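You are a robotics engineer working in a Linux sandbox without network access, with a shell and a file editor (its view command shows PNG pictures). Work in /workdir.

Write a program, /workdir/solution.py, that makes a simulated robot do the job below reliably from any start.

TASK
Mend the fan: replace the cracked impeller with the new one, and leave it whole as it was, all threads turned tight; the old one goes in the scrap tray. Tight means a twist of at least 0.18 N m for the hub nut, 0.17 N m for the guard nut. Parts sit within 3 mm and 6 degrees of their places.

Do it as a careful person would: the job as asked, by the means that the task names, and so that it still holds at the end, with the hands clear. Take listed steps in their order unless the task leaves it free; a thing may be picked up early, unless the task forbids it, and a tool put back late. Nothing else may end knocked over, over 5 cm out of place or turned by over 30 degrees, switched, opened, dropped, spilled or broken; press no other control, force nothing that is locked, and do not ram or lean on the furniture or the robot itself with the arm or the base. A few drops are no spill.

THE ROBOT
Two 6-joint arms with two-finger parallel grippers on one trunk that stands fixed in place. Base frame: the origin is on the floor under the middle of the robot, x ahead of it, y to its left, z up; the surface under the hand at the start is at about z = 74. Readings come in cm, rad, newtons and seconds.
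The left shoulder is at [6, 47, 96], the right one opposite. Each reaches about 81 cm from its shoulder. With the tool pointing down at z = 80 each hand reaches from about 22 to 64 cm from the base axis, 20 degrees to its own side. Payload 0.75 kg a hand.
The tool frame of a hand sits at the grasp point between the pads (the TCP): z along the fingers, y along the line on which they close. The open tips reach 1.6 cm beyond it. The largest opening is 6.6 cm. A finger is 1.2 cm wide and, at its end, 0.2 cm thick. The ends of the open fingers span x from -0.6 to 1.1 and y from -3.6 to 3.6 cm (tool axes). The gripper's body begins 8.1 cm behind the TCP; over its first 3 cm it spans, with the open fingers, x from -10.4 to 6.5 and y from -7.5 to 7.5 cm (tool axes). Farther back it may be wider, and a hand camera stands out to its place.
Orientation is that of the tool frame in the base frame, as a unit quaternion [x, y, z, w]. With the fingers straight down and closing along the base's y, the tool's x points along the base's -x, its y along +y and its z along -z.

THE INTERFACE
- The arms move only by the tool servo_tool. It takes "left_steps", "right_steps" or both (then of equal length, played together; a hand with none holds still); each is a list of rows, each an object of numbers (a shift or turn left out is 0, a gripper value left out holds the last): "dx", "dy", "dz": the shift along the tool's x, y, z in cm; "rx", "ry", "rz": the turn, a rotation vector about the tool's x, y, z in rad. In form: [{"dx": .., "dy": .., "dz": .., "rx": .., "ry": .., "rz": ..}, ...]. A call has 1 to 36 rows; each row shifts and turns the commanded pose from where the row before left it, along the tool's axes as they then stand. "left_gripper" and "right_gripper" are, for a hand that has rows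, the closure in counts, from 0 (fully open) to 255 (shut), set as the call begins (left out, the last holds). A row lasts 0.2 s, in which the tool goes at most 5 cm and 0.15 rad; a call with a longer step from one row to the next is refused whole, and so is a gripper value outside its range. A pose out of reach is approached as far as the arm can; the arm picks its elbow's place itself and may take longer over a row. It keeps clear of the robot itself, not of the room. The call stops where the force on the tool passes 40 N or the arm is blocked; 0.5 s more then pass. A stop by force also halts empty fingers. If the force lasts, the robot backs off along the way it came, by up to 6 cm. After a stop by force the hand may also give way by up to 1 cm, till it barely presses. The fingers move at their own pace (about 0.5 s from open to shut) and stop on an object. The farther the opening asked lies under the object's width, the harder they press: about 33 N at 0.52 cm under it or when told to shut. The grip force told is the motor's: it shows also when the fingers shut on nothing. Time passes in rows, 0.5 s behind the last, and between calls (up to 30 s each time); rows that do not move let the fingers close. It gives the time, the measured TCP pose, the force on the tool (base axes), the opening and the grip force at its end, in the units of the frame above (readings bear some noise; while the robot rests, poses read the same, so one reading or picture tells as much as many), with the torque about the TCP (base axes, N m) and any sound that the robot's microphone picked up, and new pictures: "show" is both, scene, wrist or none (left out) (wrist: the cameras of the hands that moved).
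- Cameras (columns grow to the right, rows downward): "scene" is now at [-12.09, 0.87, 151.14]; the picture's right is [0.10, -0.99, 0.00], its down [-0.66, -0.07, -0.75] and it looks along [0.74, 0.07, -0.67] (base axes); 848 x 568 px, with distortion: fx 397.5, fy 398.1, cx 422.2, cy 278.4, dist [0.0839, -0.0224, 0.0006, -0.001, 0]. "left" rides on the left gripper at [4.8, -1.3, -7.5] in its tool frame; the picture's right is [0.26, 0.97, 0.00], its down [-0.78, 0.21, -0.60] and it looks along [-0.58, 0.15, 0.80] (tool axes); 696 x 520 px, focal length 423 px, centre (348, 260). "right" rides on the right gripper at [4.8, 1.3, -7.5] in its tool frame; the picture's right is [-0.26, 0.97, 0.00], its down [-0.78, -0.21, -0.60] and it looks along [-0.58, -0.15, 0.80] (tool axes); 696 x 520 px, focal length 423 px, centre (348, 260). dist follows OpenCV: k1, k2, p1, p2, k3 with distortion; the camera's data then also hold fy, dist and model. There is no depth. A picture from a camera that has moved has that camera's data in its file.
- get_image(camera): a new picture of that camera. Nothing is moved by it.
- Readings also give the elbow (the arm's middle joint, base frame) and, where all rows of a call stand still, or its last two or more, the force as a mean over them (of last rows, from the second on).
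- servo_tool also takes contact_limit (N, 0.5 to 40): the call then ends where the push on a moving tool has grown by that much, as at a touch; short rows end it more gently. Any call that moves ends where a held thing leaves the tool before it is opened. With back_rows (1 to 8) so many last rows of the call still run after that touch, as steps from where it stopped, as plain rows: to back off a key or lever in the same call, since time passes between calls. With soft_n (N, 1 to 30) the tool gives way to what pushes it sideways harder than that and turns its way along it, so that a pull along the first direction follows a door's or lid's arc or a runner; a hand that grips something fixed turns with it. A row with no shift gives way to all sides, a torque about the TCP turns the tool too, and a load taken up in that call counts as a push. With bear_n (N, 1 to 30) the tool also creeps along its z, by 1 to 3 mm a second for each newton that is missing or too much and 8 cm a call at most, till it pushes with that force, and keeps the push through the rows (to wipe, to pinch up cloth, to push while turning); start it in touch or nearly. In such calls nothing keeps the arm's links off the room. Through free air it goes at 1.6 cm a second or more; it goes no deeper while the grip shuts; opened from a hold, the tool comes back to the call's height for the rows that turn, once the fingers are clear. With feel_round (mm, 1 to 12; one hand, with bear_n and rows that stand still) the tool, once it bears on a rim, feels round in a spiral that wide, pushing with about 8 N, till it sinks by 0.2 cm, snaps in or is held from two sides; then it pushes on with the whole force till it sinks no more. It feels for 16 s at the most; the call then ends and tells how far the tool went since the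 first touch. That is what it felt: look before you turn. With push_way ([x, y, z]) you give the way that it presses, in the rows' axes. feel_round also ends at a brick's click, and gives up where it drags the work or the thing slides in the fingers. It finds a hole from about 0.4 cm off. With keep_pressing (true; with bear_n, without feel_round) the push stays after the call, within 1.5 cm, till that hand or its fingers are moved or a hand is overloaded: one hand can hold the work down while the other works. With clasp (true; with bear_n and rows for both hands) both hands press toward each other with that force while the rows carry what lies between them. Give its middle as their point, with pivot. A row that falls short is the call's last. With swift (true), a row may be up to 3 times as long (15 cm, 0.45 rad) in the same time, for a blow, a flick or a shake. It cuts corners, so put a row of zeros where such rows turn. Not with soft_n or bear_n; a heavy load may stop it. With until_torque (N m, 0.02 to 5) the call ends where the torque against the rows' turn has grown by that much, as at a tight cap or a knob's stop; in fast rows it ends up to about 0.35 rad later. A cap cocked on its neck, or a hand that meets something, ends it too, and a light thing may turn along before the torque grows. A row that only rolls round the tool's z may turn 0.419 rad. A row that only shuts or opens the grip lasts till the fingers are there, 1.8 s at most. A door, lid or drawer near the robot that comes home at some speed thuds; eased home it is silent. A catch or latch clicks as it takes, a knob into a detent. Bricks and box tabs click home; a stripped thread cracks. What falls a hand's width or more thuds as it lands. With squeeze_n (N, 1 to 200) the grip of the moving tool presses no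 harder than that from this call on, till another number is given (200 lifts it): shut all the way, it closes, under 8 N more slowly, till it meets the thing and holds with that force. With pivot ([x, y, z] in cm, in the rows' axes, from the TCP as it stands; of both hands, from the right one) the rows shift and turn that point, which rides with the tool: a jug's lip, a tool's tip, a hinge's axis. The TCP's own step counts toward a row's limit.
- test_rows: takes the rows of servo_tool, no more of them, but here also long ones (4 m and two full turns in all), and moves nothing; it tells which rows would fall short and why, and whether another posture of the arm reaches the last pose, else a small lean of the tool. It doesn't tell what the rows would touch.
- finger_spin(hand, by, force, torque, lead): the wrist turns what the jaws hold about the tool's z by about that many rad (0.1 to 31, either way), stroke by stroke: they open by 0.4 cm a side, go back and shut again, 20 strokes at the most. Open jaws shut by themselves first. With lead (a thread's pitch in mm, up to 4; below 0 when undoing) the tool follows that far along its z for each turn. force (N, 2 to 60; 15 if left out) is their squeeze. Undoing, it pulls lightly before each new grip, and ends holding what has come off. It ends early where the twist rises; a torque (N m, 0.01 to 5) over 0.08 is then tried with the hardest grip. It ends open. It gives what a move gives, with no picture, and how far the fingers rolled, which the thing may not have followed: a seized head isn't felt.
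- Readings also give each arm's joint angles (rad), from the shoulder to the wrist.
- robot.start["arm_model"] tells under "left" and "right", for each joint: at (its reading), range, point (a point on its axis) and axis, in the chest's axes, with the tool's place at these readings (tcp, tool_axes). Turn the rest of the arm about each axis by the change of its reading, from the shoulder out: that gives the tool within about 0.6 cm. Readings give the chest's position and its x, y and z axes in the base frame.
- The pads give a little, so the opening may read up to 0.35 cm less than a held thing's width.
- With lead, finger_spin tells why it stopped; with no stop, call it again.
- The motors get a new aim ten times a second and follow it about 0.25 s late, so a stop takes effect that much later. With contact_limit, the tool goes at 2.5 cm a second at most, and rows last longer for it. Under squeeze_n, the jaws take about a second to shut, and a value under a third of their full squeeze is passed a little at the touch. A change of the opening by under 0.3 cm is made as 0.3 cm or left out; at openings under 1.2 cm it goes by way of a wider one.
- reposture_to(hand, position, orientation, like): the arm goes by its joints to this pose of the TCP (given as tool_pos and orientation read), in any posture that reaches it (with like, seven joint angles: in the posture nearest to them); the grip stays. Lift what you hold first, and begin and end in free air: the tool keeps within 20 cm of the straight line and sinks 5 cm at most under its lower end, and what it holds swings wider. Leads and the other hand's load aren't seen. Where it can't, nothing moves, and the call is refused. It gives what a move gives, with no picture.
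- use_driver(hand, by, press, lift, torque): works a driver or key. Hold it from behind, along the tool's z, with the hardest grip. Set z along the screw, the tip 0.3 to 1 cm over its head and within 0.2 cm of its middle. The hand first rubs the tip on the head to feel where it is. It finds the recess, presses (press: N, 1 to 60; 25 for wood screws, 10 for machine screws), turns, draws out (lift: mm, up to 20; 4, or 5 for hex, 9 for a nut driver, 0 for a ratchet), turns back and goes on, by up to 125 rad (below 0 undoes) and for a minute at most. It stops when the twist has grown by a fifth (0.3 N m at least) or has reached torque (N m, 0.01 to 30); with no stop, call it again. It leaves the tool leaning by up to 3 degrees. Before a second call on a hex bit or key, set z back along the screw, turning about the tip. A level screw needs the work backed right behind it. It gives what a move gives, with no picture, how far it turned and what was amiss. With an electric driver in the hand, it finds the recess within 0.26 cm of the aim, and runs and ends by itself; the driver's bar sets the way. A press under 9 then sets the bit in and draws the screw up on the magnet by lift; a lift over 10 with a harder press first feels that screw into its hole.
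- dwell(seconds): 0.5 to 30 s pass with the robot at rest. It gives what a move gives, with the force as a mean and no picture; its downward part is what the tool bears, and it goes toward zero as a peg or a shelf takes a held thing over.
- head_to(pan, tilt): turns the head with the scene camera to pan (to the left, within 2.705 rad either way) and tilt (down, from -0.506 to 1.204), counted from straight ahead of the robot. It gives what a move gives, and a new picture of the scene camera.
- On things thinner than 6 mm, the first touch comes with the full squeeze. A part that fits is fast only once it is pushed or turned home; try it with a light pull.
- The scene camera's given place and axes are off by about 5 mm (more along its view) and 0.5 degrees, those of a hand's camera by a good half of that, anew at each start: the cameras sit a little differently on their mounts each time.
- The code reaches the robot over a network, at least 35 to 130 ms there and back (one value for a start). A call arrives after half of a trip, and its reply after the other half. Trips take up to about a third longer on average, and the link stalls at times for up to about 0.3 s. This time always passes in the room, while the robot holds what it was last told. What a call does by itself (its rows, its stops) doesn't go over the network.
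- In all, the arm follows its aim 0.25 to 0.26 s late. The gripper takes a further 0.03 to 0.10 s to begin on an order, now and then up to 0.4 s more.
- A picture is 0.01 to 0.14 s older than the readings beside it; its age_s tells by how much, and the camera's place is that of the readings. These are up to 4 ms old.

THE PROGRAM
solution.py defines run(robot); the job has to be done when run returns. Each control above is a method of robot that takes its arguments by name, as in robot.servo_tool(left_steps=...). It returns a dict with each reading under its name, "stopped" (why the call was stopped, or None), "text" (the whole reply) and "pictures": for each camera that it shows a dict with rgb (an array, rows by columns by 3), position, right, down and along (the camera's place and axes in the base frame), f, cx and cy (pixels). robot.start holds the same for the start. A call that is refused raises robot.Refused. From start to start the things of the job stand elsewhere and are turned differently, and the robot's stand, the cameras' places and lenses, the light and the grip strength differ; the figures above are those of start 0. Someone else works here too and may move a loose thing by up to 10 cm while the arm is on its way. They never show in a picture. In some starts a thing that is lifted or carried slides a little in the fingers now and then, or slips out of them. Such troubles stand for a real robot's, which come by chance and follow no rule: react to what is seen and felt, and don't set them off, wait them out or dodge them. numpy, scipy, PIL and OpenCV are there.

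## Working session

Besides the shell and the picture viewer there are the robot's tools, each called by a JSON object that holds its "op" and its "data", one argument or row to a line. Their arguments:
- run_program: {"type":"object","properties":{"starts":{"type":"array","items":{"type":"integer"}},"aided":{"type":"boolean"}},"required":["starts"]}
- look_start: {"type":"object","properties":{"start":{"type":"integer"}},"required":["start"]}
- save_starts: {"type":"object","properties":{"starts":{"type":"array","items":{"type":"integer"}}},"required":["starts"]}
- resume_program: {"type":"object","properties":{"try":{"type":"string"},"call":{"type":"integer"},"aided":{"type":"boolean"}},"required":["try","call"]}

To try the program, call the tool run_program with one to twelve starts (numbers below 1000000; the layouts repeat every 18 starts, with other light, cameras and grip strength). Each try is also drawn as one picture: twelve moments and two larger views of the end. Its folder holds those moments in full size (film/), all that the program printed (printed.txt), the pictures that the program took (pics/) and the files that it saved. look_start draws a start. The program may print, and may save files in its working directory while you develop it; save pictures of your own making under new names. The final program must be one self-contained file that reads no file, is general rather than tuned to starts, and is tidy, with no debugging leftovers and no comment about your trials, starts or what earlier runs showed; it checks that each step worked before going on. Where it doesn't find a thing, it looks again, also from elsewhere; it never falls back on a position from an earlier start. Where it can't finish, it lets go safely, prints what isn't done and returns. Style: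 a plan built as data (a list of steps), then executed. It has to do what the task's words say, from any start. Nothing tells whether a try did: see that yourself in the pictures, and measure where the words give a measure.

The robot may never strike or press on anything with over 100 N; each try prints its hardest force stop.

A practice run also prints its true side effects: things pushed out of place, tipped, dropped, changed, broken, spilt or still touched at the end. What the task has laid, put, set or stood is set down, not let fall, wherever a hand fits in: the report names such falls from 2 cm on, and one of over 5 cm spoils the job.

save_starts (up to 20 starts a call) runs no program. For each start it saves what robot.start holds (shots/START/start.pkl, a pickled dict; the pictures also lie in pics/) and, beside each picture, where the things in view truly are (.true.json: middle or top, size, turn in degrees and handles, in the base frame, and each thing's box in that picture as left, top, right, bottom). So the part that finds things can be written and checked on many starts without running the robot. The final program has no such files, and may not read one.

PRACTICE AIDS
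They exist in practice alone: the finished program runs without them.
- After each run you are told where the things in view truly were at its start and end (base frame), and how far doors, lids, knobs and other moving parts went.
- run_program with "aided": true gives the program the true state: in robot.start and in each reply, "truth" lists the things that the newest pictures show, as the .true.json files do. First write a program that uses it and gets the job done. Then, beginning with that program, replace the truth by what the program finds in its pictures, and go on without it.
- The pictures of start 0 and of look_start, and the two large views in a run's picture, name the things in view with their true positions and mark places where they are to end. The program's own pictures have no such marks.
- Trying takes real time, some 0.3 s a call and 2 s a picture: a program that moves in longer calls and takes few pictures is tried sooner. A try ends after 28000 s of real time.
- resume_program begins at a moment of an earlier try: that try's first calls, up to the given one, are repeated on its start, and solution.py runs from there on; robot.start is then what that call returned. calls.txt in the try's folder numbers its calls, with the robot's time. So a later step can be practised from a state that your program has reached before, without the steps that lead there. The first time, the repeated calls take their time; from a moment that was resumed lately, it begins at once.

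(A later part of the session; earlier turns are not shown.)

```bash
cd /workdir && cat src/p6_bench.py
```

```text
# ---------------------------------------------------------------- the bench: finding, taking and setting down

FAN_DOUBT = (1, 1, 1, 0.06, 0.06, 0.1)
NEAR_DOUBT = (0.5, 0.5, 0.5, 0.02, 0.02, 0.04)
PART_DOUBT = (0.6, 0.6, 0.6, 0.05, 0.05, 0.1)
NUT_DOUBT = (0.4, 0.4, 0.3, 0.001, 0.001, 0.001)
RESTS = {"left": (28, 52, 102), "right": (30, -38, 102)}
LOOKOUTS = {"left": [(40, 45, 100), (38, 22, 100), (52, 35, 100)], "right": [(38, -22, 100), (35, -3, 100)]}
TABLE_MIDDLE = np.array([45, 15, TABLE])
PAD_MIDDLE = pose((0.07, 0, 0))

# outlines: upright and fallen; width: the opening that holds it; gape: the opening that goes round it;
# tips: their height over its foot in the grip; slant: the tilt at which a fallen nut rests
Kind = namedtuple("Kind", "outlines hulls width gape tips top radius colour slant")
GUARD_NUT = Kind((guard_nut, fallen_guard_nut), NUT_HULLS, 2.3, 3.2, 1.25, D.nut_top, D.nut_r, BLUE, 1.19)
HUB_NUT = Kind((hub_nut, fallen_hub_nut), HUB_NUT_HULLS, 2.8, 4.0, 1.1, D.hub_nut_top, D.hub_nut_r, RED, 1.0)
IMPELLER = Kind((impeller, impeller), IMPELLER_HULLS, 4.28, 5.6, 2.9, D.hub_top, 7.5, ANY, None)
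GUARD = Kind((loose_guard, loose_guard), guard_hulls(), 3.78, 5.2, 3.26, D.knob_top - D.rim_top, 10.8, DARK, None)


class Part:
    """A part of the fan. Its seat is given in the fan's frame; a nut's angles are counted from there, anticlockwise."""

    def __init__(self, name, kind, seat, fitted=True, angle=0.0):
        self.__dict__.update(kind._asdict())
        self.name, self.kind, self.seat, self.fitted = name, kind, seat, fitted
        self.is_nut = kind.slant is not None
        self.pose, self.astray = None, False
        self.hold = None                                     # the tool's pose in its frame, where the usual grip can't be had
        self.tried = []                                      # the tool's poses from which it was reached for in vain
        self.angle = self.snug = angle                       # where it is turned to, and where it bears
        self.twists = []                                     # the twists that it has met, each with its angle
        self.corner, self.counted = 0.0, True                # where a guard nut has a corner towards its spoke, and whether that is sure
        self.wait = 0.0                                      # the slack at which it waits for the others

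    @property
    def shape(self):
        return self.outlines[self.hold is not None]

    @property
    def doubt(self):
        return NUT_DOUBT if self.is_nut and self.hold is None else PART_DOUBT

    @property
    def slack(self):
        return self.angle - self.snug

    @property
    def place(self):
        return self.seat @ pose((0, 0, PITCH * self.slack / TURN), (0, 0, self.angle))


def found(fit, what, least=0.5):
    if fit.support < least or fit.count < 8:
        raise Trouble("the %s doesn't show where it should be" % what)
    return fit.pose


def intrusion(relief, T, opening):
    """How deep the hand at pose T would reach into things."""
    points = apply(T, hand_points(opening))
    return max((relief[cells(points)] - points[:, 2]).max(), 0)


def headroom(relief, T):
    """How far the gripper's body at pose T stays over things."""
    points = apply(T, BODY)
    return (points[:, 2] - relief[cells(points)]).min()


class Bench:
    def __init__(self, robot):
        self.robot = robot
        self.left, self.right = Hand(robot, "left"), Hand(robot, "right")
        self.nuts = [Part("guard nut", GUARD_NUT, post(k, D.nut_seat), angle=-k * THIRD) for k in range(3)]
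        self.guard = Part("guard", GUARD, GUARD_SEAT)
        self.hub_nut = Part("hub nut", HUB_NUT, pose((0, 0, D.hub_seat)))
        self.old = Part("cracked impeller", IMPELLER, pose((0, 0, D.hub_foot)))
        self.new = Part("new impeller", IMPELLER, self.old.seat, fitted=False)
        self.parts = self.nuts + [self.guard, self.hub_nut, self.old, self.new]
        self.fan = self.tray = self.free = self.backdrop = self.bearing = None
        self.skew = np.zeros(3)                              # from the head's chart to the left arm's readings
        camera = robot.start["pictures"]["scene"]
        now, wanted = np.array(camera["along"]), TABLE_MIDDLE - camera["position"]
        self.gaze = np.array(robot.start["head pan, tilt"]) + [
            np.arctan2(wanted[1], wanted[0]) - np.arctan2(now[1], now[0]), np.arcsin(now[2]) - np.arcsin(wanted[2] / length(wanted))]

    # ---- getting about

    @property
    def floor(self):
        return TABLE if self.fan is None else max(self.fan[2, 3], TABLE - 0.5)

    def loose(self, but):
        return [part for part in self.parts if not (part.fitted or part is but)]

    def relief(self, but):
        """How high things stand over each cell, leaving out one part."""
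        heights = np.where(GRID[..., 0] < ROBOT_FRONT + 1, 7.5, self.backdrop)
        fan, posts = self.fan[:3, 3], [(self.fan @ post(k))[:3, 3] for k in range(3)]
        heights[distance_from(self.tray[:3, 3]) < 12] = D.tray_top - 0.5
        heights[distance_from(fan) < 8.6] = D.ring_z[0] if self.guard.fitted else D.rim_top
        heights[distance_from(fan) < 7.4] = D.ring_z[0] if self.guard.fitted else D.hub_foot + 2
        drums = [(fan, 2.2, D.knob_top if self.guard.fitted else D.shaft_top)] + [(place, 1.3, D.nut_seat + 2) for place in posts]
        for part in self.loose(but):
            drums += [(part.pose[:3, 3], min(part.radius, 2.2), part.top), (part.pose[:3, 3], part.radius, 0.6 * part.top)]
        for place, radius, top in drums:
            heights = np.maximum(heights, top * (distance_from(place) < radius))
        return self.floor + ndimage.maximum_filter(heights, 5)

    def handy_turn(self, hand, part, T, held, roll):
        """The turn about its axis with which a part is best put at T: clear of things, at ease, and near a roll of the wrist.

        Gives its drawback first.
        """
        relief, options = self.relief(part), []
        for turn in np.arange(36) * TURN / 36:
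            tool = T @ spin(turn) @ inverse(held)
            drawback = hand.strain(tool) + 2 * intrusion(relief, tool, part.gape)
            if drawback < np.inf:
                options.append((drawback + 0.1 * abs(hand.roll_at(tool) - roll), drawback, turn))
        return min(options)[1:] if options else (np.inf, 0.0)

    def travel(self, hand, T, width=None):
        upended = any(part.astray or part.hold is not None for part in self.parts if not part.is_nut)
        hand.travel(T, self.floor + (26 if upended else 21.5 if hand.load is self.guard else 19.5), width)

    def rest(self, hand):
        T = hand.over(pose(RESTS[hand.side]), 0, 0.0)
        if hand.load:
            T = pose(np.r_[RESTS[hand.side][:2], TABLE + 22])
            T = T @ spin(self.handy_turn(hand, hand.load, T, hand.held, hand.wrist)[1]) @ inverse(hand.held)
        if length(difference(T, nudged(hand.aim, -hand.lag))) > 0.1:
            self.travel(hand, T)

    def views(self):
        """Pictures of the table: from the head with the arms aside, then from the hands."""
        for pan in (0, 0.2, -0.2):
            for hand in (self.right, self.left):
                self.rest(hand)
            yield undistorted(self.robot.head_to(pan=float(self.gaze[0] + pan), tilt=float(self.gaze[1]))["pictures"]["scene"])
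        for hand in (self.left, self.right):
            for place in [] if hand.load else LOOKOUTS[hand.side]:
                for roll in (0.0, 2.6):
                    self.travel(hand, hand.over(pose(place), 0, roll), WIDEST)
                    yield hand.look()
                    if hand is self.right:
                        self.rest(hand)
            self.rest(hand)

    def seek(self, spot, what):
        for view in self.views():
            T = spot(view)
            if T is not None:
                return view, T
        raise Trouble("the %s is nowhere to be seen" % what)

    # ---- the fan

    def fan_shape(self):
        if self.guard.fitted:
            return together(plate, guard, *(mounted(nut.place, guard_nut) if nut.fitted else mounted(post(k), eyelet)
                                            for k, nut in enumerate(self.nuts)))
        if self.hub_nut.fitted:
            return together(frame, mounted(self.hub_nut.place, hub_nut))
        return together(frame, mounted(self.old.seat, hub)) if self.old.fitted or self.new.fitted else frame

    def sight_fan(self, hand, reach=30, doubt=FAN_DOUBT, turns=(0,), lifts=(0,)):
        """Looks at the fan; a wide reach is for a new posture, in which the arm errs in a new way."""
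        view, shape = hand.look_past_load(), self.fan_shape()
        fit = locate(view, shape, self.fan, doubt, reach, turns, lifts)
        if reach > 30 or (fit.support < 0.5 and doubt is FAN_DOUBT):
            fit = fullest([fit, askew(view, shape, self.fan, doubt)])
        self.fan = found(fit, "fan", 0.42)
        return view

    def spot_any_fan(self, view):
        if all(nut.fitted for nut in self.nuts):
            return spot_fan(view)
        level = pose(np.r_[self.fan[:2, 3], TABLE]) @ spin(heading(self.fan))
        reach = int(12 * view.f / length(level[:3, 3] - view.camera[:3, 3]))
        fit = locate(view, self.fan_shape(), level, (1, 1, 0.3, 0.01, 0.01, 0.1), min(reach, 150), np.arange(-0.5, 0.51, 0.1))
        return fit.pose if fit.support > 0.45 and fit.count > 100 else None

    def find_fan(self, hand):
        """Looks at the whole fan from above, and about the table if it isn't there."""
        for last in (False, True):
            self.travel(hand, hand.over(pose(self.fan[:3, 3]), 26, 0.0), GUARD_NUT.gape)
            try:
                return self.sight_fan(hand, 72, turns=(-0.08, 0, 0.08), lifts=(-1, 0, 1))
            except Trouble:
                if last:
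                    raise
                self.fan = self.seek(self.spot_any_fan, "fan")[1]

    # ---- parts that have been moved or have fallen

    def look_round(self, hand, part, place, distances):
        """Pictures of a place from several sides, each from the least distance at which the hand fits in."""
        relief, taken = self.relief(part), []
        for distance, bearing in product(distances, heading(hand.tool) + np.arange(12) * TURN / 12):
            T = pose(place) @ spin(bearing) @ DOWNWARD @ pose(-apply(hand.mount, distance * UP))
            if all(abs(wrap(bearing - other)) > 1.5 for other in taken) and intrusion(relief + 3, T, WIDEST) == 0 and hand.strain(T) < 1:
                taken.append(bearing)
                self.travel(hand, T, WIDEST)
                yield hand.look()

    def suspects(self, view, part):
        """Poses at which a picture shows something like a part, other than its fellows."""
        fellows = [self.fan @ other.place if other.fitted else other.pose for other in self.parts if other.kind is part.kind and other is not part]
        if not part.is_nut:
            tops = [view.camera[:3, 3] + view.rays(middle)[0] * view.f * D.knob_r / radius for middle, radius in discs(view)]
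            fits = [tumbled(view, part.shape, part.top, top) for top in tops if -4 < top[2] - TABLE < 24]
            poses = [fit.pose for fit in sorted(fits, key=lambda fit: -fit.support) if fit.support > 0.65 and fit.count > 100]
            flat = spot_impeller(view) if part is self.new and view.camera[2, 3] > TABLE + 60 else None
            return [T for T in poses + [flat] if T is not None and all(length((T - other)[:2, 3]) > 6 for other in fellows)]
        poses = []
        for height in (0, D.hub_foot + 2, D.ring_z[2]):
            places = spot_nuts(view, part.colour, part.radius, height)
            for other in fellows:
                seen = view.on_plane(view.project(apply(other, UP)), TABLE + height + 1.2)[0, :2]
                places.sort(key=lambda place: length(place - seen))
                places = places[1:] if places and length(places[0] - seen) < 4 else places
            poses += [pose(np.r_[place, TABLE + height]) for place in places
                      if (length(place - self.fan[:2, 3]) < 11 if height else self.backdrop[cells(place)] < 4)]
        return poses

    def inspect(self, hand, part, T):
        """The pose of a part that is suspected at T, from close by; None if it isn't there.

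        A nut is seen from two sides. It has a few ways of resting by itself, and may lean on something at any other tilt.
        """
        scores = []
        for view in self.look_round(hand, part, apply(T, 0.6 * part.top * UP), (20, 26, 32, 38)[not part.is_nut:]):
            near = [S for S in self.suspects(view, part) if length((S - T)[:3, 3]) < 4.5]
            if near and not part.is_nut:
                return best(refine([(view, part.shape)], near[0] @ spin(turn), PART_DOUBT) for turn in np.arange(12) * THIRD / 12).pose
            if near:
                T = min(near, key=lambda S: length((S - T)[:3, 3]))
                turns = [(spin(heading(part.pose)), 0.02), (DOWNWARD, 0.02)] + [
                    (spin(k * TURN / 12) @ tip(tilt), doubt) for k in range(12)
                    for tilt, doubt in ((part.slant, 0.02), (np.pi / 2, 0.02), (0.6, 0.12), (2.1, 0.12), (2.6, 0.12))]
                fits = [refine([(view, part.outlines[1])], T @ pose(1.3 * UP) @ turn @ pose(-1.3 * UP), (1, 1, 1, doubt, doubt, 0.2))
                        for turn, doubt in turns]
                scores.append([(fit.support - 0.5) * fit.count - 40 * doubt - 2 * length(apply(fit.pose - T, 1.3 * UP))
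                               for fit, (_, doubt) in zip(fits, turns)])
            if len(scores) == 2:
                break
        if scores and np.mean(scores, 0).max() > 2:
            return fits[np.mean(scores, 0).argmax()].pose

    def hunt(self, hand, part):
        """Finds a part that has gone astray, and a grip for it."""
        last, tried = np.r_[part.pose[:2, 3], TABLE + 3], []
        for view in chain(self.look_round(hand, part, last, (34, 40)), self.views()):
            for T in sorted(self.suspects(view, part), key=lambda T: length(T[:3, 3] - last) // 3):
                if all(length((T - other)[:3, 3]) > 3 for other in tried):
                    tried.append(T)
                    T = self.inspect(hand, part, T)
                    if T is not None:
                        part.pose = T
                        self.choose_grip(hand, part)
                        part.astray = part.counted = False
                        return
        raise Trouble("the %s is nowhere to be seen" % part.name)

    def choose_grip(self, hand, part):
        """Keeps to the usual grip if the part stands on the table with room about it, or else finds the best other one."""
        relief, part.hold = self.relief(part), None
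        if part.pose[2, 2] > 0.98 and part.pose[2, 3] < self.floor + 2.5 and hand.reaches(hand.over(part.pose, part.top + 2, lean=0.3)):
            if part is self.guard:
                part.pose = min((part.pose @ spin(k * THIRD) for k in range(3)), key=lambda T: abs(hand.roll_at(hand.over(T @ spin(self.bearing), 3))))
            T = self.grasp(hand, part, part.tips, *self.usual_grip(hand, part))
            if hand.strain(T) < np.inf and intrusion(relief, lifted(T, 0.5), part.gape) == 0:
                return
        foot = min(apply(part.pose, hull)[:, 2].min() for hull in part.hulls)
        relief += (foot - self.floor) * (foot < self.floor + 1.5) - 0.3
        for twists in ((0,), (-1, -0.5, 0.5, 1, np.pi / 2))[:1 + part.is_nut]:
            for _, hold in sorted(self.grips(part, relief, twists), key=lambda option: option[0]):
                if hand.strain(part.pose @ hold) < 0.5 and hand.reaches(part.pose @ hold @ pose(-6 * UP)):
                    part.hold = hold
                    return
        raise Trouble("the %s lies where it can't be got at" % part.name)

    def grips(self, part, relief, twists):
        """The holds that have room, each with its drawback; with a twist the pads meet a nut aslant."""
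        for bearing, lean, twist in product(np.arange(24) * TURN / 24, np.arange(-27, 28) / 10 if part.is_nut else np.arange(-6, 7) / 10, twists):
            T = part.pose @ pose((part.tips + 0.5) * UP) @ spin(bearing) @ DOWNWARD @ tip(lean)
            if T[2, 2] > -0.6:
                continue
            T = T @ spin(twist) @ pose((0.55 - FINGER_TIP) * UP) @ PAD_MIDDLE
            depth, room = intrusion(relief, T, part.gape + 0.8), min(headroom(relief, T @ pose(-back * UP)) for back in (0, 6))
            if depth < 2.5 and room > 1.3:
                crooked = 2 * max(abs(lean) - 0.8, 0) + 0.2 * (lean > 0) + 2 * (lean > 0.75) if part.is_nut else 1.1 * abs(lean)
                futile = sum(length(rotvec(inverse(other) @ T)) < 0.4 for other in part.tried)
                yield (np.arccos(min(1, -T[2, 2])) + 3 * depth + 0.3 * max(3 - room, 0) + crooked + abs(twist) + 1.5 * futile,
                       inverse(part.pose) @ T)

    # ---- taking parts

    def sight(self, hand, part, reach=18, turns=(0,), lifts=(0,), doubt=None):
        """Looks at a part, with no reach if it is gripped; a guard nut's ridges correct its angle."""
        view = hand.look()
        if part.fitted and part.kind is GUARD_NUT:
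            self.fan = refine([(view, self.fan_shape())], self.fan, NEAR_DOUBT, (12, 8, 6, 4, 3, 2)).pose
            part.pose = pose(part.pose[:3, 3], (self.fan @ part.place)[:3, :3])
        fit = locate(view, part.shape, part.pose, doubt or part.doubt, reach, turns, lifts)
        for T in self.suspects(view, part) if fit.support < 0.5 and not (part.is_nut or part.fitted) else ():
            if length((T - part.pose)[:3, 3]) < 6:
                T = T @ spin(-heading(inverse(part.pose) @ T))
                fit = best([fit] + [refine([(view, part.shape)], T @ spin(turn), PART_DOUBT) for turn in np.arange(-3, 4) * 0.1])
        part.astray = not part.fitted
        part.pose, part.astray = found(fit, part.name, 0.5 if not part.fitted else 0.4 if reach else 0.3), False
        if part.shape is guard_nut:
            slip = knurl(view, part.pose) or 0.0
            part.pose = part.pose @ spin(slip)
            part.angle += slip * part.fitted

    def usual_grip(self, hand, part):
        """The wrist's roll and the tool's lean with which an upright part is taken."""
        leans = part.kind is IMPELLER and part.hold is None
        return -2.8 if part.is_nut else None, hand.lean_for(part.pose, part.top + (7 if part.fitted else 2)) if leans else None

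    def coming_hold(self, hand, part):
        """The pose that a part will have in the tool's frame, once it is taken."""
        return inverse(self.grasp(hand, part, part.tips, *self.usual_grip(hand, part))) @ part.pose

    def grasp(self, hand, part, tips, roll=None, lean=None):
        if part.hold is not None:
            return part.pose @ part.hold @ pose((part.tips - tips) * UP)
        T = part.pose @ spin(self.bearing) if part is self.guard else part.pose
        return hand.over(T, tips, roll, lean) @ PAD_MIDDLE

    def centre(self, hand, part, tips, within, roll=None, lean=None, there=False):
        """Brings the open fingers to the middle of a part, by sight."""
        for attempt in range(4):
            if attempt or not there:
                hand.settle(self.grasp(hand, part, tips, roll, lean), within)
            self.sight(hand, part)
            miss = difference(hand.tool, self.grasp(hand, part, tips, roll, lean))
            miss = max(length(miss[:2]), abs(miss[2]) / 1.5)
            if miss < within:
                return
        if miss > 0.4:
            raise Trouble("the fingers don't get to the middle of the %s" % part.name)

    def check_grip(self, hand, part):
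        if abs(hand.opening - part.width) > (0.9 if part.is_nut and part.hold is not None else 0.3):
            raise Trouble("the fingers didn't close on the %s" % part.name)

    def sight_load(self, hand):
        """Finds anew how the load sits in the fingers: it may have slid, turned, or swung between the pads."""
        part, view = hand.load, hand.look()
        turns = np.arange(-5, 6) * 0.03 if part is self.guard else (0,)
        fit = refine([(view, part.shape)], hand.tool @ hand.held, part.doubt)
        for swing in (0, 0.12, -0.12, 0.25, -0.25, 0.4, -0.4, 0.55, -0.55):
            if fit.support < 0.6 or (swing == 0 and part is self.guard):
                guess = hand.tool @ pose(1.3 * UP) @ tip(swing) @ pose(-1.3 * UP) @ hand.held
                fit = fullest([fit, locate(view, part.shape, guess, part.doubt, 30, turns)])
            if part.is_nut:
                break
        T = found(fit, part.name + " in the fingers", 0.35)
        if part.shape is guard_nut:
            T = T @ spin(knurl(view, T) or 0.0)
        hand.held = inverse(hand.tool) @ T

    def lift(self, hand, part, height, step, force):
        """Lifts the gripped part; tells whether it came."""
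        hand.load, hand.held = part, inverse(hand.tool) @ part.pose
        fitted, part.fitted, part.astray = part.fitted, False, False
        if hand.pull(height, step, force, part.pose[:3, 2] if fitted else UP):
            hand.load, part.fitted, part.astray = None, fitted, not fitted
            return False
        if part.is_nut and part.hold is not None:
            self.right_load(hand)
        else:
            self.sight_load(hand)
        return True

    def right_load(self, hand):
        """Counts a fallen nut as upright at the lean of the hand that stands it up, or else brings it nearer to that."""
        lean = np.arctan2(hand.held[0, 2], -hand.held[2, 2])
        lean = np.clip(lean if lean > -1.22 else lean + hand.load.slant, -0.75, 0.5)
        hand.held = pose(apply(hand.held, 1.5 * UP)) @ inverse(DOWNWARD @ tip(lean)) @ pose(-1.5 * UP)

    def pick(self, hand, part, roll=None, lean=None, height=3.0, step=1.0):
        """Takes a part that has just been seen from above."""
        self.centre(hand, part, part.top + (0.9 if part.hold is None else 1.6), 0.2, roll, lean)
        self.centre(hand, part, part.tips, 0.12, roll, lean)
        hand.grip(0)
        part.astray = not part.fitted
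        self.check_grip(hand, part)
        if not self.lift(hand, part, height, step, 15):
            raise Trouble("the %s sticks" % part.name)

    def take(self, hand, part):
        """Takes a loose part, in whatever grip can be had."""
        if hand.load is part:
            return
        if part.astray:
            self.hunt(hand, part)
        usual, (roll, lean) = part.hold is None, self.usual_grip(hand, part)
        part.tried.append(self.grasp(hand, part, part.top + 5, roll, lean))
        self.travel(hand, part.tried[-1], part.gape if usual else part.gape + 0.8)
        turns = (0,) if part.is_nut else np.arange(0, TURN / 5, 0.1) if lean is not None else (-0.1, 0, 0.1)
        self.sight(hand, part, 75, turns, (-1, 0, 1), (1, 1, 1) + part.doubt[3:])
        self.pick(hand, part, roll, lean, 3.0 if usual else 7.0)
        part.tried.clear()

    def recover(self, part):
        """Sees to it that a loose part can be had in the usual grip."""
        if part.astray:
            self.hunt(self.left, part)
        if part.hold is not None:
            self.park(part)

    # ---- setting parts down

    def parking_spot(self, part, avoid=()):
        """A clear place within the left arm's easy reach, for a nut far from the table's edges; the guard's is kept free from the first."""
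        things = [(other.pose, other.radius) for other in self.loose(part)] + [(T, 3) for T in avoid]
        if part is not self.guard and self.guard.fitted and self.old.fitted:
            things.append((self.parking_spot(self.guard), GUARD.radius))
        fan = pose(-self.skew) @ self.fan
        free = self.free & ~covered(apply(fan, PLATE_CORNERS))
        for T, radius in things:
            free &= distance_from(T[:3, 3] - self.skew) > radius
        reach, apart = distance_from(self.left.shoulder - self.skew[:2]), distance_from(fan[:3, 3])
        inland = clearance(covered(max(patches(self.free, 100), key=lambda patch: patch.area).points))
        cost = (3 * np.maximum(part.radius + (4.3 if part.is_nut else 3) - clearance(free), 0) + 5 * np.maximum(23.5 - apart, 0) + 0.05 * apart
                + 0.2 * np.maximum(np.abs(reach - 43) - 9, 0) + 5 * np.maximum(np.abs(reach - 42) - 14.5, 0)
                + 0.15 * np.maximum(20 - inland, 0) * part.is_nut)
        return pose(np.r_[GRID[np.unravel_index(cost.argmin(), cost.shape)] + self.skew[:2], self.fan[2, 3]])

    def hover(self, hand, part):
        """Carries the load to over a place that is clear and has room for the hand; gives the pose it is to have there."""
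        options = []
        while len(options) < 10 and sum(drawback < 1 for drawback, _ in options) < 3:
            T = self.parking_spot(part, [T for _, T in options])
            drawback, turn = self.handy_turn(hand, part, T, hand.held, hand.wrist)
            options.append((drawback, T @ spin(turn)))
            if drawback < 1:
                self.travel(hand, lifted(options[-1][1], 6) @ inverse(hand.held))
                chart = Chart(hand.look_past_load())
                under = chart.seen & (distance_from(T[:3, 3]) < part.radius + 2)
                if (under & ~chart.wood).sum() <= 0.25 * under.sum():
                    return options[-1][1]
        T = min(options[::-1], key=lambda option: max(option[0], 1))[1]
        self.travel(hand, lifted(T, 6) @ inverse(hand.held))
        return T

    def let_go(self, hand):
        part, hand.load = hand.load, None
        part.pose, part.astray = hand.tool @ hand.held, not part.fitted
        hand.grip(part.gape)
        hand.shift((0, 0, 3.5), 1)
        if part.hold is None or not part.is_nut:
            self.sight(hand, part, 30, (0,) if part.is_nut else (-0.1, -0.05, 0, 0.05, 0.1))

    def set_down(self, hand, part):
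        """Stands the load on the table, and lets go once it bears."""
        T = self.hover(hand, part)
        if not part.is_nut:
            with suppress(Trouble):
                self.sight_load(hand)
        hand.move(lifted(T, 2.5) @ inverse(hand.held))
        if not hand.lower(5.5, 0.3, 6):
            raise Trouble("the %s doesn't come to rest" % part.name)
        self.let_go(hand)

    def park(self, part):
        """Leaves a part standing on the table, where it can be had in the usual grip."""
        hand = self.left
        for _ in range(4):
            self.take(hand, part)
            self.set_down(hand, part)
            if part.astray:
                self.hunt(hand, part)
            elif part.hold is not None:
                self.choose_grip(hand, part)
            if part.hold is None:
                return
        raise Trouble("the %s doesn't stand up" % part.name)
```

```bash
cd /workdir && cat src/p5_survey.py src/p3_shapes.py
```

```text
# ---------------------------------------------------------------- charts of the table

CELL = 0.25
ROBOT_FRONT = 18.0
GRID = np.stack(np.meshgrid(np.arange(10, 90, CELL), np.arange(-60, 80, CELL), indexing="ij"), -1)
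Patch = namedtuple("Patch", "middle area points")


def undistorted(picture):
    lens = np.array([[picture["f"], 0, picture["cx"] - 0.5], [0, picture.get("fy", picture["f"]), picture["cy"] - 0.5], [0, 0, 1]])
    even = lens.copy()
    even[1, 1] = picture["f"]
    rgb = cv2.undistort(picture["rgb"], lens, np.array(picture.get("dist", np.zeros(5)), float), None, even)
    return View(dict(picture, rgb=rgb), camera_pose(picture))


def cells(points):
    index = np.round((np.asarray(points)[..., :2] - GRID[0, 0]) / CELL).astype(int)
    return tuple(np.moveaxis(np.clip(index, 0, np.array(GRID.shape[:2]) - 1), -1, 0))


def distance_from(point):
    return np.linalg.norm(GRID - np.asarray(point)[:2], axis=2)


def patches(mask, least, most=np.inf):
    labels, count = ndimage.label(mask)
    areas = np.bincount(labels.ravel()) * CELL ** 2
    found = [GRID[labels == n] for n in range(1, count + 1) if least < areas[n] < most]
    return [Patch(points.mean(0), len(points) * CELL ** 2, points) for points in found]


class Chart:
    """A picture spread out on a level plane at some height over the table, and sorted by colour."""

    def __init__(self, view, height=0.0):
        points = np.dstack([GRID, np.full(GRID.shape[:2], TABLE + height)])
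        tone = cv2.remap(view.tone, view.project(points).astype(np.float32), None, cv2.INTER_LINEAR, borderMode=cv2.BORDER_REPLICATE)
        r, g, b = np.moveaxis(2 * np.log(tone), -1, 0)
        self.seen = view.sees(points.reshape(-1, 3)).reshape(GRID.shape[:2])
        warm = self.seen & (r - b > 0.2) & (r - g < 0.4)
        red, blue, light = (x - (np.median(x[warm]) if warm.any() else 0) for x in (r - g, b - r, g))
        self.wood = self.seen & (np.abs(red) < 0.14) & (np.abs(blue) < 0.22) & (light > -0.8)
        self.blue = self.seen & (blue > 0.9)
        self.red = self.seen & (red > 0.5)
        self.white = self.seen & (blue > 0.22) & (blue < 0.6) & (light > -0.15)


def spot_fan(view):
    """The closed fan: three blue nuts on a triangle, and the plate that tells which of them is the first."""
    nuts = [patch.middle for patch in patches(Chart(view, D.nut_seat + 1.6).blue, 2, 20)]
    fits = []
    for trio in combinations(nuts, 3):
        middle = np.mean(trio, 0)
        if all(abs(length(a - b) - D.post_r * 3 ** 0.5) < 1.5 for a, b in combinations(trio, 2)):
            turn = np.angle(sum(complex(*(nut - middle)) ** 3 for nut in trio)) / 3
            fits += [refine([(view, plate)], pose(np.r_[middle, TABLE]) @ spin(turn + k * THIRD), (1, 1, 0.01, 0.001, 0.001, 0.04), (4, 3, 2, 2))
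                     for k in range(3)]
    return best(fits).pose if fits else None


def spot_tray(view):
    """The red rectangle, also where much of it is hidden."""
    chart = Chart(view, D.tray_top - 0.5)
    evidence = chart.red.astype(np.float32) - chart.wood
    around = np.stack(np.meshgrid(*[np.arange(-16, 16.1, CELL)] * 2, indexing="ij"), -1)
    found = []
    for turn in np.radians(np.arange(0, 180, 4)):
        beyond = (np.abs(around @ spin(turn)[:2, :2]) - (D.tray_x, D.tray_y)).max(2)
        score = cv2.filter2D(evidence, -1, np.float32(np.where(beyond < 0, 1, -1) * (beyond < 2)), borderType=cv2.BORDER_CONSTANT)
        best = np.unravel_index(score.argmax(), score.shape)
        found.append((score[best], turn, GRID[best], (chart.red & (distance_from(GRID[best]) < 13)).sum() * CELL ** 2))
    _, turn, middle, area = max(found, key=lambda f: f[0])
    return pose(np.r_[middle, TABLE]) @ spin(turn) if area > 25 else None


def spot_impeller(view):
    """A white patch as wide as an impeller, with wood between its blades."""
    for patch in patches(ndimage.binary_closing(Chart(view, 1.5).white, iterations=2), 50, 190):
        middle, radius = cv2.minEnclosingCircle(patch.points.astype(np.float32))
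        if 6 < radius < 9 and patch.area > 0.35 * np.pi * radius ** 2:
            return pose(np.r_[middle, TABLE])


def spot_nuts(view, colour, radius, height):
    """The patches of a colour that are as large as a nut would be at this height."""
    chart = Chart(view, height + 1.2)
    return [patch.middle for patch in patches(chart.blue if colour == BLUE else chart.red, 2.2 * radius ** 2, 9 * radius ** 2)]


def covered(points):
    """The cells within the convex hull of some points."""
    mask = np.zeros(GRID.shape[:2], np.uint8)
    cv2.fillConvexPoly(mask, cv2.convexHull(np.int32(np.column_stack(cells(points)[::-1]))), 1)
    return mask > 0


def clearance(free):
    """How far each cell is from the nearest thing; below zero inside of things."""
    return CELL * (ndimage.distance_transform_edt(free) - ndimage.distance_transform_edt(~free))


def free_table(view, fan):
    """The bare table as it would be without the fan; what the fan hides is taken to be like what lies next to it."""
    hidden = np.any([covered(view.on_plane(view.project(apply(fan, hull)), TABLE)) for hull in FAN_HULLS], 0)
    nearest = ndimage.distance_transform_edt(ndimage.binary_dilation(hidden, iterations=5), return_distances=False, return_indices=True)
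    return ndimage.binary_closing(Chart(view).wood, iterations=2)[tuple(nearest)] | covered(apply(fan, PLATE_CORNERS))


def backdrop(free):
    """The heights of what stands at the back of the table, taken to lean away as the leaflet does."""
    taken = ndimage.binary_opening(~free, iterations=3) & (GRID[..., 0] > 50)
    return np.minimum(1.6 * CELL * np.cumsum(taken, 0), 26) * taken


def working_shift(free, fan, shoulders, slide=None):
    """The shift that brings all nuts within the left arm's reach and keeps the plate clear of things.

    With a slide, the fan gets room for that; without, its middle comes as near to the right arm as it can.
    """
    near = GRID[..., 0] < 27.5                                # the plate may overhang the table's near edge
    room = clearance(np.where(near, free[cells((27.5, 0))[0]] & (GRID[..., 0] > ROBOT_FRONT), free))
    rim = apply(fan, np.concatenate([np.linspace(a, b, 12) for a, b in zip(PLATE_CORNERS, np.roll(PLATE_CORNERS, 1, 0))]))[:, :2]
    shifts = np.stack(np.meshgrid(*[np.arange(-25, 25.1, 0.5)] * 2), -1).reshape(-1, 2)
    stations = [shifts / 2, shifts] + ([] if slide is None else [shifts + slide[:2]])
    clear = np.min([room[cells(rim + station[:, None])].min(1) for station in stations], 0)
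    left = np.max([np.linalg.norm((fan @ post(k))[:2, 3] + shifts - shoulders[0], axis=1) for k in range(3)], 0)
    right = np.linalg.norm(fan[:2, 3] + shifts - shoulders[1], axis=1) if slide is None else 0

    def excess(x):
        return np.maximum(x, 0)

    cost = (np.linalg.norm(shifts, axis=1) + 20 * excess(left - 55) + 10 * excess(1.5 - clear)
            + 10 * excess(ROBOT_FRONT + 14 - fan[0, 3] - shifts[:, 0]) + 2 * excess(right - 62) + 5 * excess(right - 67))
    return np.r_[shifts[cost.argmin()], 0]
# ---------------------------------------------------------------- the parts, each upright on its own foot (cm)

class D:
    post_r = 9.9
    plate, plate_top = 10.95, 0.7
    nut_r, nut_neck, nut_head, nut_top, nut_seat, ridges = 1.22, 0.78, 1.05, 2.15, 10.6, 18
    ring_r = [3.0, 4.1, 5.2, 6.3, 7.4, 8.4]
    ring_z = [12.82, 12.82, 12.71, 12.375, 11.73, 10.64]
    wire, spoke = 0.14, 0.195
    knob_r, knob_foot, knob_top = 1.97, 12.48, 14.26
    rim_in, rim_out, rim_top = 8.112, 8.427, 10.14
    lug_half, lug_end = 1.06, 10.77
    stud_r, stud_face, stud_top = 0.3, 0.205, 11.35
    hub_nut_r, hub_nut_neck, hub_nut_head, hub_nut_top, hub_seat = 1.474, 0.78, 1.08, 2.11, 9.91
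    hub_r, hub_top, hub_foot, shaft_top = 2.15, 4.1, 5.8, 10.88
    hub_face, hub_side, bore = 1.953, 3.9, 0.437
    blade_r = [2.6, 5.0, 7.4, 7.37, 7.37, 7.37, 7.37, 6.4, 5.2]
    blade_a = [-0.177, -0.059, 0.0, -0.22, -0.44, -0.66, -0.889, -0.952, -1.022]
    blade_z = [2.07, 1.97, 1.89, 1.69, 1.32, 0.99, 0.65, 0.61, 0.54]
    eyelet_r, eyelet_top = 0.9, 10.56
    tray_x, tray_y, tray_floor, tray_belly, tray_top = 9.95, 9.2, 0.4, 1.3, 3.45


def post(k, z=0.0):
    return spin(k * THIRD) @ pose((D.post_r, 0, z))


def mounted(T, shape):
    back = inverse(T)
    return lambda eye: placed(T, shape(apply(back, eye)))


def together(*shapes):
    return lambda eye: joined([shape(eye) for shape in shapes])


def guard_nut(eye):
    return drum(eye, D.nut_r, D.nut_head, D.nut_top, 36, kind=BLUE, weight=2.0)


def hub_nut(eye):
    return drum(eye, D.hub_nut_r, D.hub_nut_head, D.hub_nut_top, 40, kind=RED, weight=2.0)


def stack(drums, kind):
    """The silhouette, from any side, of two cylinders (radius, bottom, top) on one axis, and the bore in their foot."""
    def shape(eye):
        parts = [circle(D.stud_r, 0, 12, kind=DARK)] if eye[2] < -0.4 * length(eye) else []
        for (r, bottom, top), other in zip(drums, drums[::-1]):
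            edges = []
            for z, sense in ((bottom, -1), (top, 1)):
                rim = circle(r, z, 40, kind=kind)
                edges.append(only(rim._replace(outward=rim.outward + sense * UP), (rim.outward @ eye > r) != (sense * (eye[2] - z) > 0)))
                out = spin(np.arctan2(eye[1], eye[0]) + sense * np.arccos(r / max(r, length(eye[:2]))))[:3, 0]
                edges.append(line(r * out + bottom * UP, r * out + top * UP, 4, outward=out, kind=kind))
            edges = joined(edges)
            rays = edges.points[:, None] + np.linspace(-3, 3, 61)[:, None] * (edges.points - eye)[:, None] / length(eye)
            beyond = np.max([np.linalg.norm(rays[..., :2], axis=2) - other[0], other[1] - rays[..., 2], rays[..., 2] - other[2]], 0)
            parts.append(only(edges, beyond.min(1) > 0.03))
        return joined(parts)
    return shape


fallen_guard_nut = stack(((D.nut_r, D.nut_head, D.nut_top), (D.nut_neck, 0, D.nut_head)), BLUE)
fallen_hub_nut = stack(((D.hub_nut_r, D.hub_nut_head, D.hub_nut_top), (D.hub_nut_neck, 0, D.hub_nut_head)), RED)


def hub(eye):
    face, side = circle(D.hub_face, D.hub_top, 36), circle(D.hub_r, D.hub_side, 36)
    return joined([face, only(side, side.outward @ eye > 0), circle(D.bore, D.hub_top, 16, kind=DARK, weight=2.0)])


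def blade_corners():
    return np.c_[D.blade_r * np.cos(D.blade_a), D.blade_r * np.sin(D.blade_a), D.blade_z]


def blades(eye):
    corners = blade_corners()
    blade = joined([line(a, b, 5) for a, b in zip(corners, corners[1:])])
    edges = joined([placed(spin(k * 2 * np.pi / 5), blade) for k in range(5)])
    return only(edges, ~behind(eye, edges.points, D.hub_r + 0.1, 0, D.hub_top))


impeller = together(hub, blades)


def lug(eye):
    """A lug and its stud, in the frame of their post."""
    root, end = D.rim_out + 0.15 - D.post_r, D.lug_end - D.post_r
    corners = [(x, side * D.lug_half, D.rim_top) for x, side in ((root, -1), (end, -1), (end, 1), (root, 1))]
    return joined([line(a, b, 10) for a, b in zip(corners, corners[1:])] + [circle(D.stud_face, D.stud_top, 12)])


def frame(eye):
    rim = [circle(D.rim_out, D.rim_top, 90), circle(D.rim_in, D.rim_top, 90)]
    return joined(rim + [placed(post(k), lug(eye)) for k in range(3)] + [plate(eye)])


def slab(eye, halves, foot, top, corner, kind):
    """The silhouette of a flat box without its corners, seen from above."""
    sides = []
    for k in range(4):
        x, y = halves[k % 2], halves[1 - k % 2] - corner
        side = placed(spin(k * np.pi / 2), line((x, -y, top), (x, y, top), 36, outward=np.array([1, 0, 0]), kind=kind))
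        if side.outward[0] @ eye > x:
            side.points[:, 2] = foot
        sides.append(side)
    return joined(sides)


def plate(eye):
    edges = slab(eye, (D.plate, D.plate), 0, D.plate_top, 0, BLUE)
    return only(edges, ~behind(eye, edges.points, 8.8, 5, 11.5))


def tray(eye):
    return slab(eye, (D.tray_x, D.tray_y), D.tray_belly, D.tray_top, 1.5, RED)


def guard(eye):
    """The guard, in the frame of the fan that it sits on."""
    parts = [circle(r, z, int(10 * r), radius=D.wire, kind=DARK) for r, z in zip(D.ring_r, D.ring_z)]
    bends = np.c_[D.ring_r, np.zeros(6), D.ring_z]
    spoke = joined([line(a + 0.25 * (b - a), a + 0.75 * (b - a), 3, radius=D.spoke, kind=DARK) for a, b in zip(bends, bends[1:])])
    wires = joined(parts + [placed(spin(k * np.pi / 3), spoke) for k in range(6)])
    wires = only(wires, ~behind(eye, wires.points, D.knob_r + 0.2, D.knob_foot, D.knob_top))
    return joined([wires, drum(eye, D.knob_r, D.knob_foot, D.knob_top, 40)])


def eyelet(eye):
    rim = drum(eye, D.eyelet_r, D.rim_top, D.eyelet_top, 24, kind=DARK, weight=2.0)
    return only(rim, rim.outward[:, 0] > -0.9)


def stud(eye):
    """A stud that stands out of its eyelet, with what shows of the lug."""
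    edges = lug(eye)
    edges = only(edges, ~behind(eye, edges.points, D.eyelet_r + 0.15, D.rim_top, D.eyelet_top))
    shoulder = circle(D.stud_r, D.stud_top - 0.1, 16, kind=WHITE, weight=2.0)
    across = np.cross(UP, eye) / length(eye[:2])
    sides = [line(D.stud_r * out + 10.8 * UP, D.stud_r * out + 11.2 * UP, 4, outward=out, kind=WHITE, weight=2.0)
             for out in (across, -across)]
    return joined([edges, only(shoulder, shoulder.outward @ eye < 0)] + sides)


GUARD_SEAT = pose((0, 0, D.rim_top))
loose_guard = mounted(inverse(GUARD_SEAT), together(guard, *(mounted(post(k), eyelet) for k in range(3))))


def knurl(view, T):
    """By how much a guard nut at pose T has to be turned for its ridges to meet those in the picture; None if they don't show."""
    def far_rim(eye):
        rim = circle(D.nut_r, D.nut_top - 0.05, 180, kind=BLUE)
        return only(rim, rim.outward @ eye < -0.15 * length(eye[:2]))

    offset, clear, _, _ = view.match(far_rim, T, 5)
    if clear.sum() < 25:
        return None
    out = view.trace(far_rim, T)[0].outward @ T[:3, :3]
    around = np.arctan2(out[:, 1], out[:, 0])
    waves = np.array([wave(n * around) for n in (D.ridges, 1, 2) for wave in (np.cos, np.sin)] + [np.ones(len(out))]).T
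    weight = clear
    for _ in range(3):
        parts = np.linalg.lstsq(waves * weight[:, None], offset * weight, rcond=None)[0]
        weight = clear / (1 + ((offset - waves @ parts) / 0.8) ** 2)
    return np.arctan2(parts[1], parts[0]) / D.ridges if length(parts[:2]) > 0.3 else None


# Groups of points whose convex hulls cover a part, to mask it out of a picture while it is held.

def rings(r, *heights):
    return np.concatenate([circle(r, z, 16).points for z in heights])


def guard_hulls():
    hulls = [rings(D.knob_r, D.knob_foot, D.knob_top)] + [apply(post(k), rings(D.eyelet_r, D.rim_top, D.eyelet_top)) for k in range(3)]
    bends = np.c_[[D.knob_r] + D.ring_r, np.zeros(7), D.ring_z[:1] + D.ring_z]
    wires = [circle(r, z, 30).points[np.arange(-1, 30)] for r, z in zip(D.ring_r, D.ring_z)]
    for wire in wires + [apply(spin(k * np.pi / 3), bends) for k in range(6)]:
        hulls += list(np.stack([wire[1:], wire[:-1]], 1))
    return [hull - D.rim_top * UP for hull in hulls]


NUT_HULLS = [np.r_[rings(D.nut_r, D.nut_head, D.nut_top), rings(D.nut_neck, 0)]]
HUB_NUT_HULLS = [np.r_[rings(D.hub_nut_r, D.hub_nut_head, D.hub_nut_top), rings(D.hub_nut_neck, 0)]]
IMPELLER_HULLS = [rings(D.hub_r, 0, D.hub_top)] + [apply(spin(k * 2 * np.pi / 5), np.r_[blade_corners(), [[1.6, -1.5, 0.3], [2.1, -0.3, 2.1]]])
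                                                   for k in range(5)]
PLATE_CORNERS = D.plate * np.array([[1, 1, 0], [-1, 1, 0], [-1, -1, 0], [1, -1, 0]])
FAN_HULLS = [PLATE_CORNERS, np.r_[rings(9.2, 0, 12), rings(3, D.knob_top)]] + [apply(post(k), rings(1.4, 0, 13)) for k in range(3)]
```

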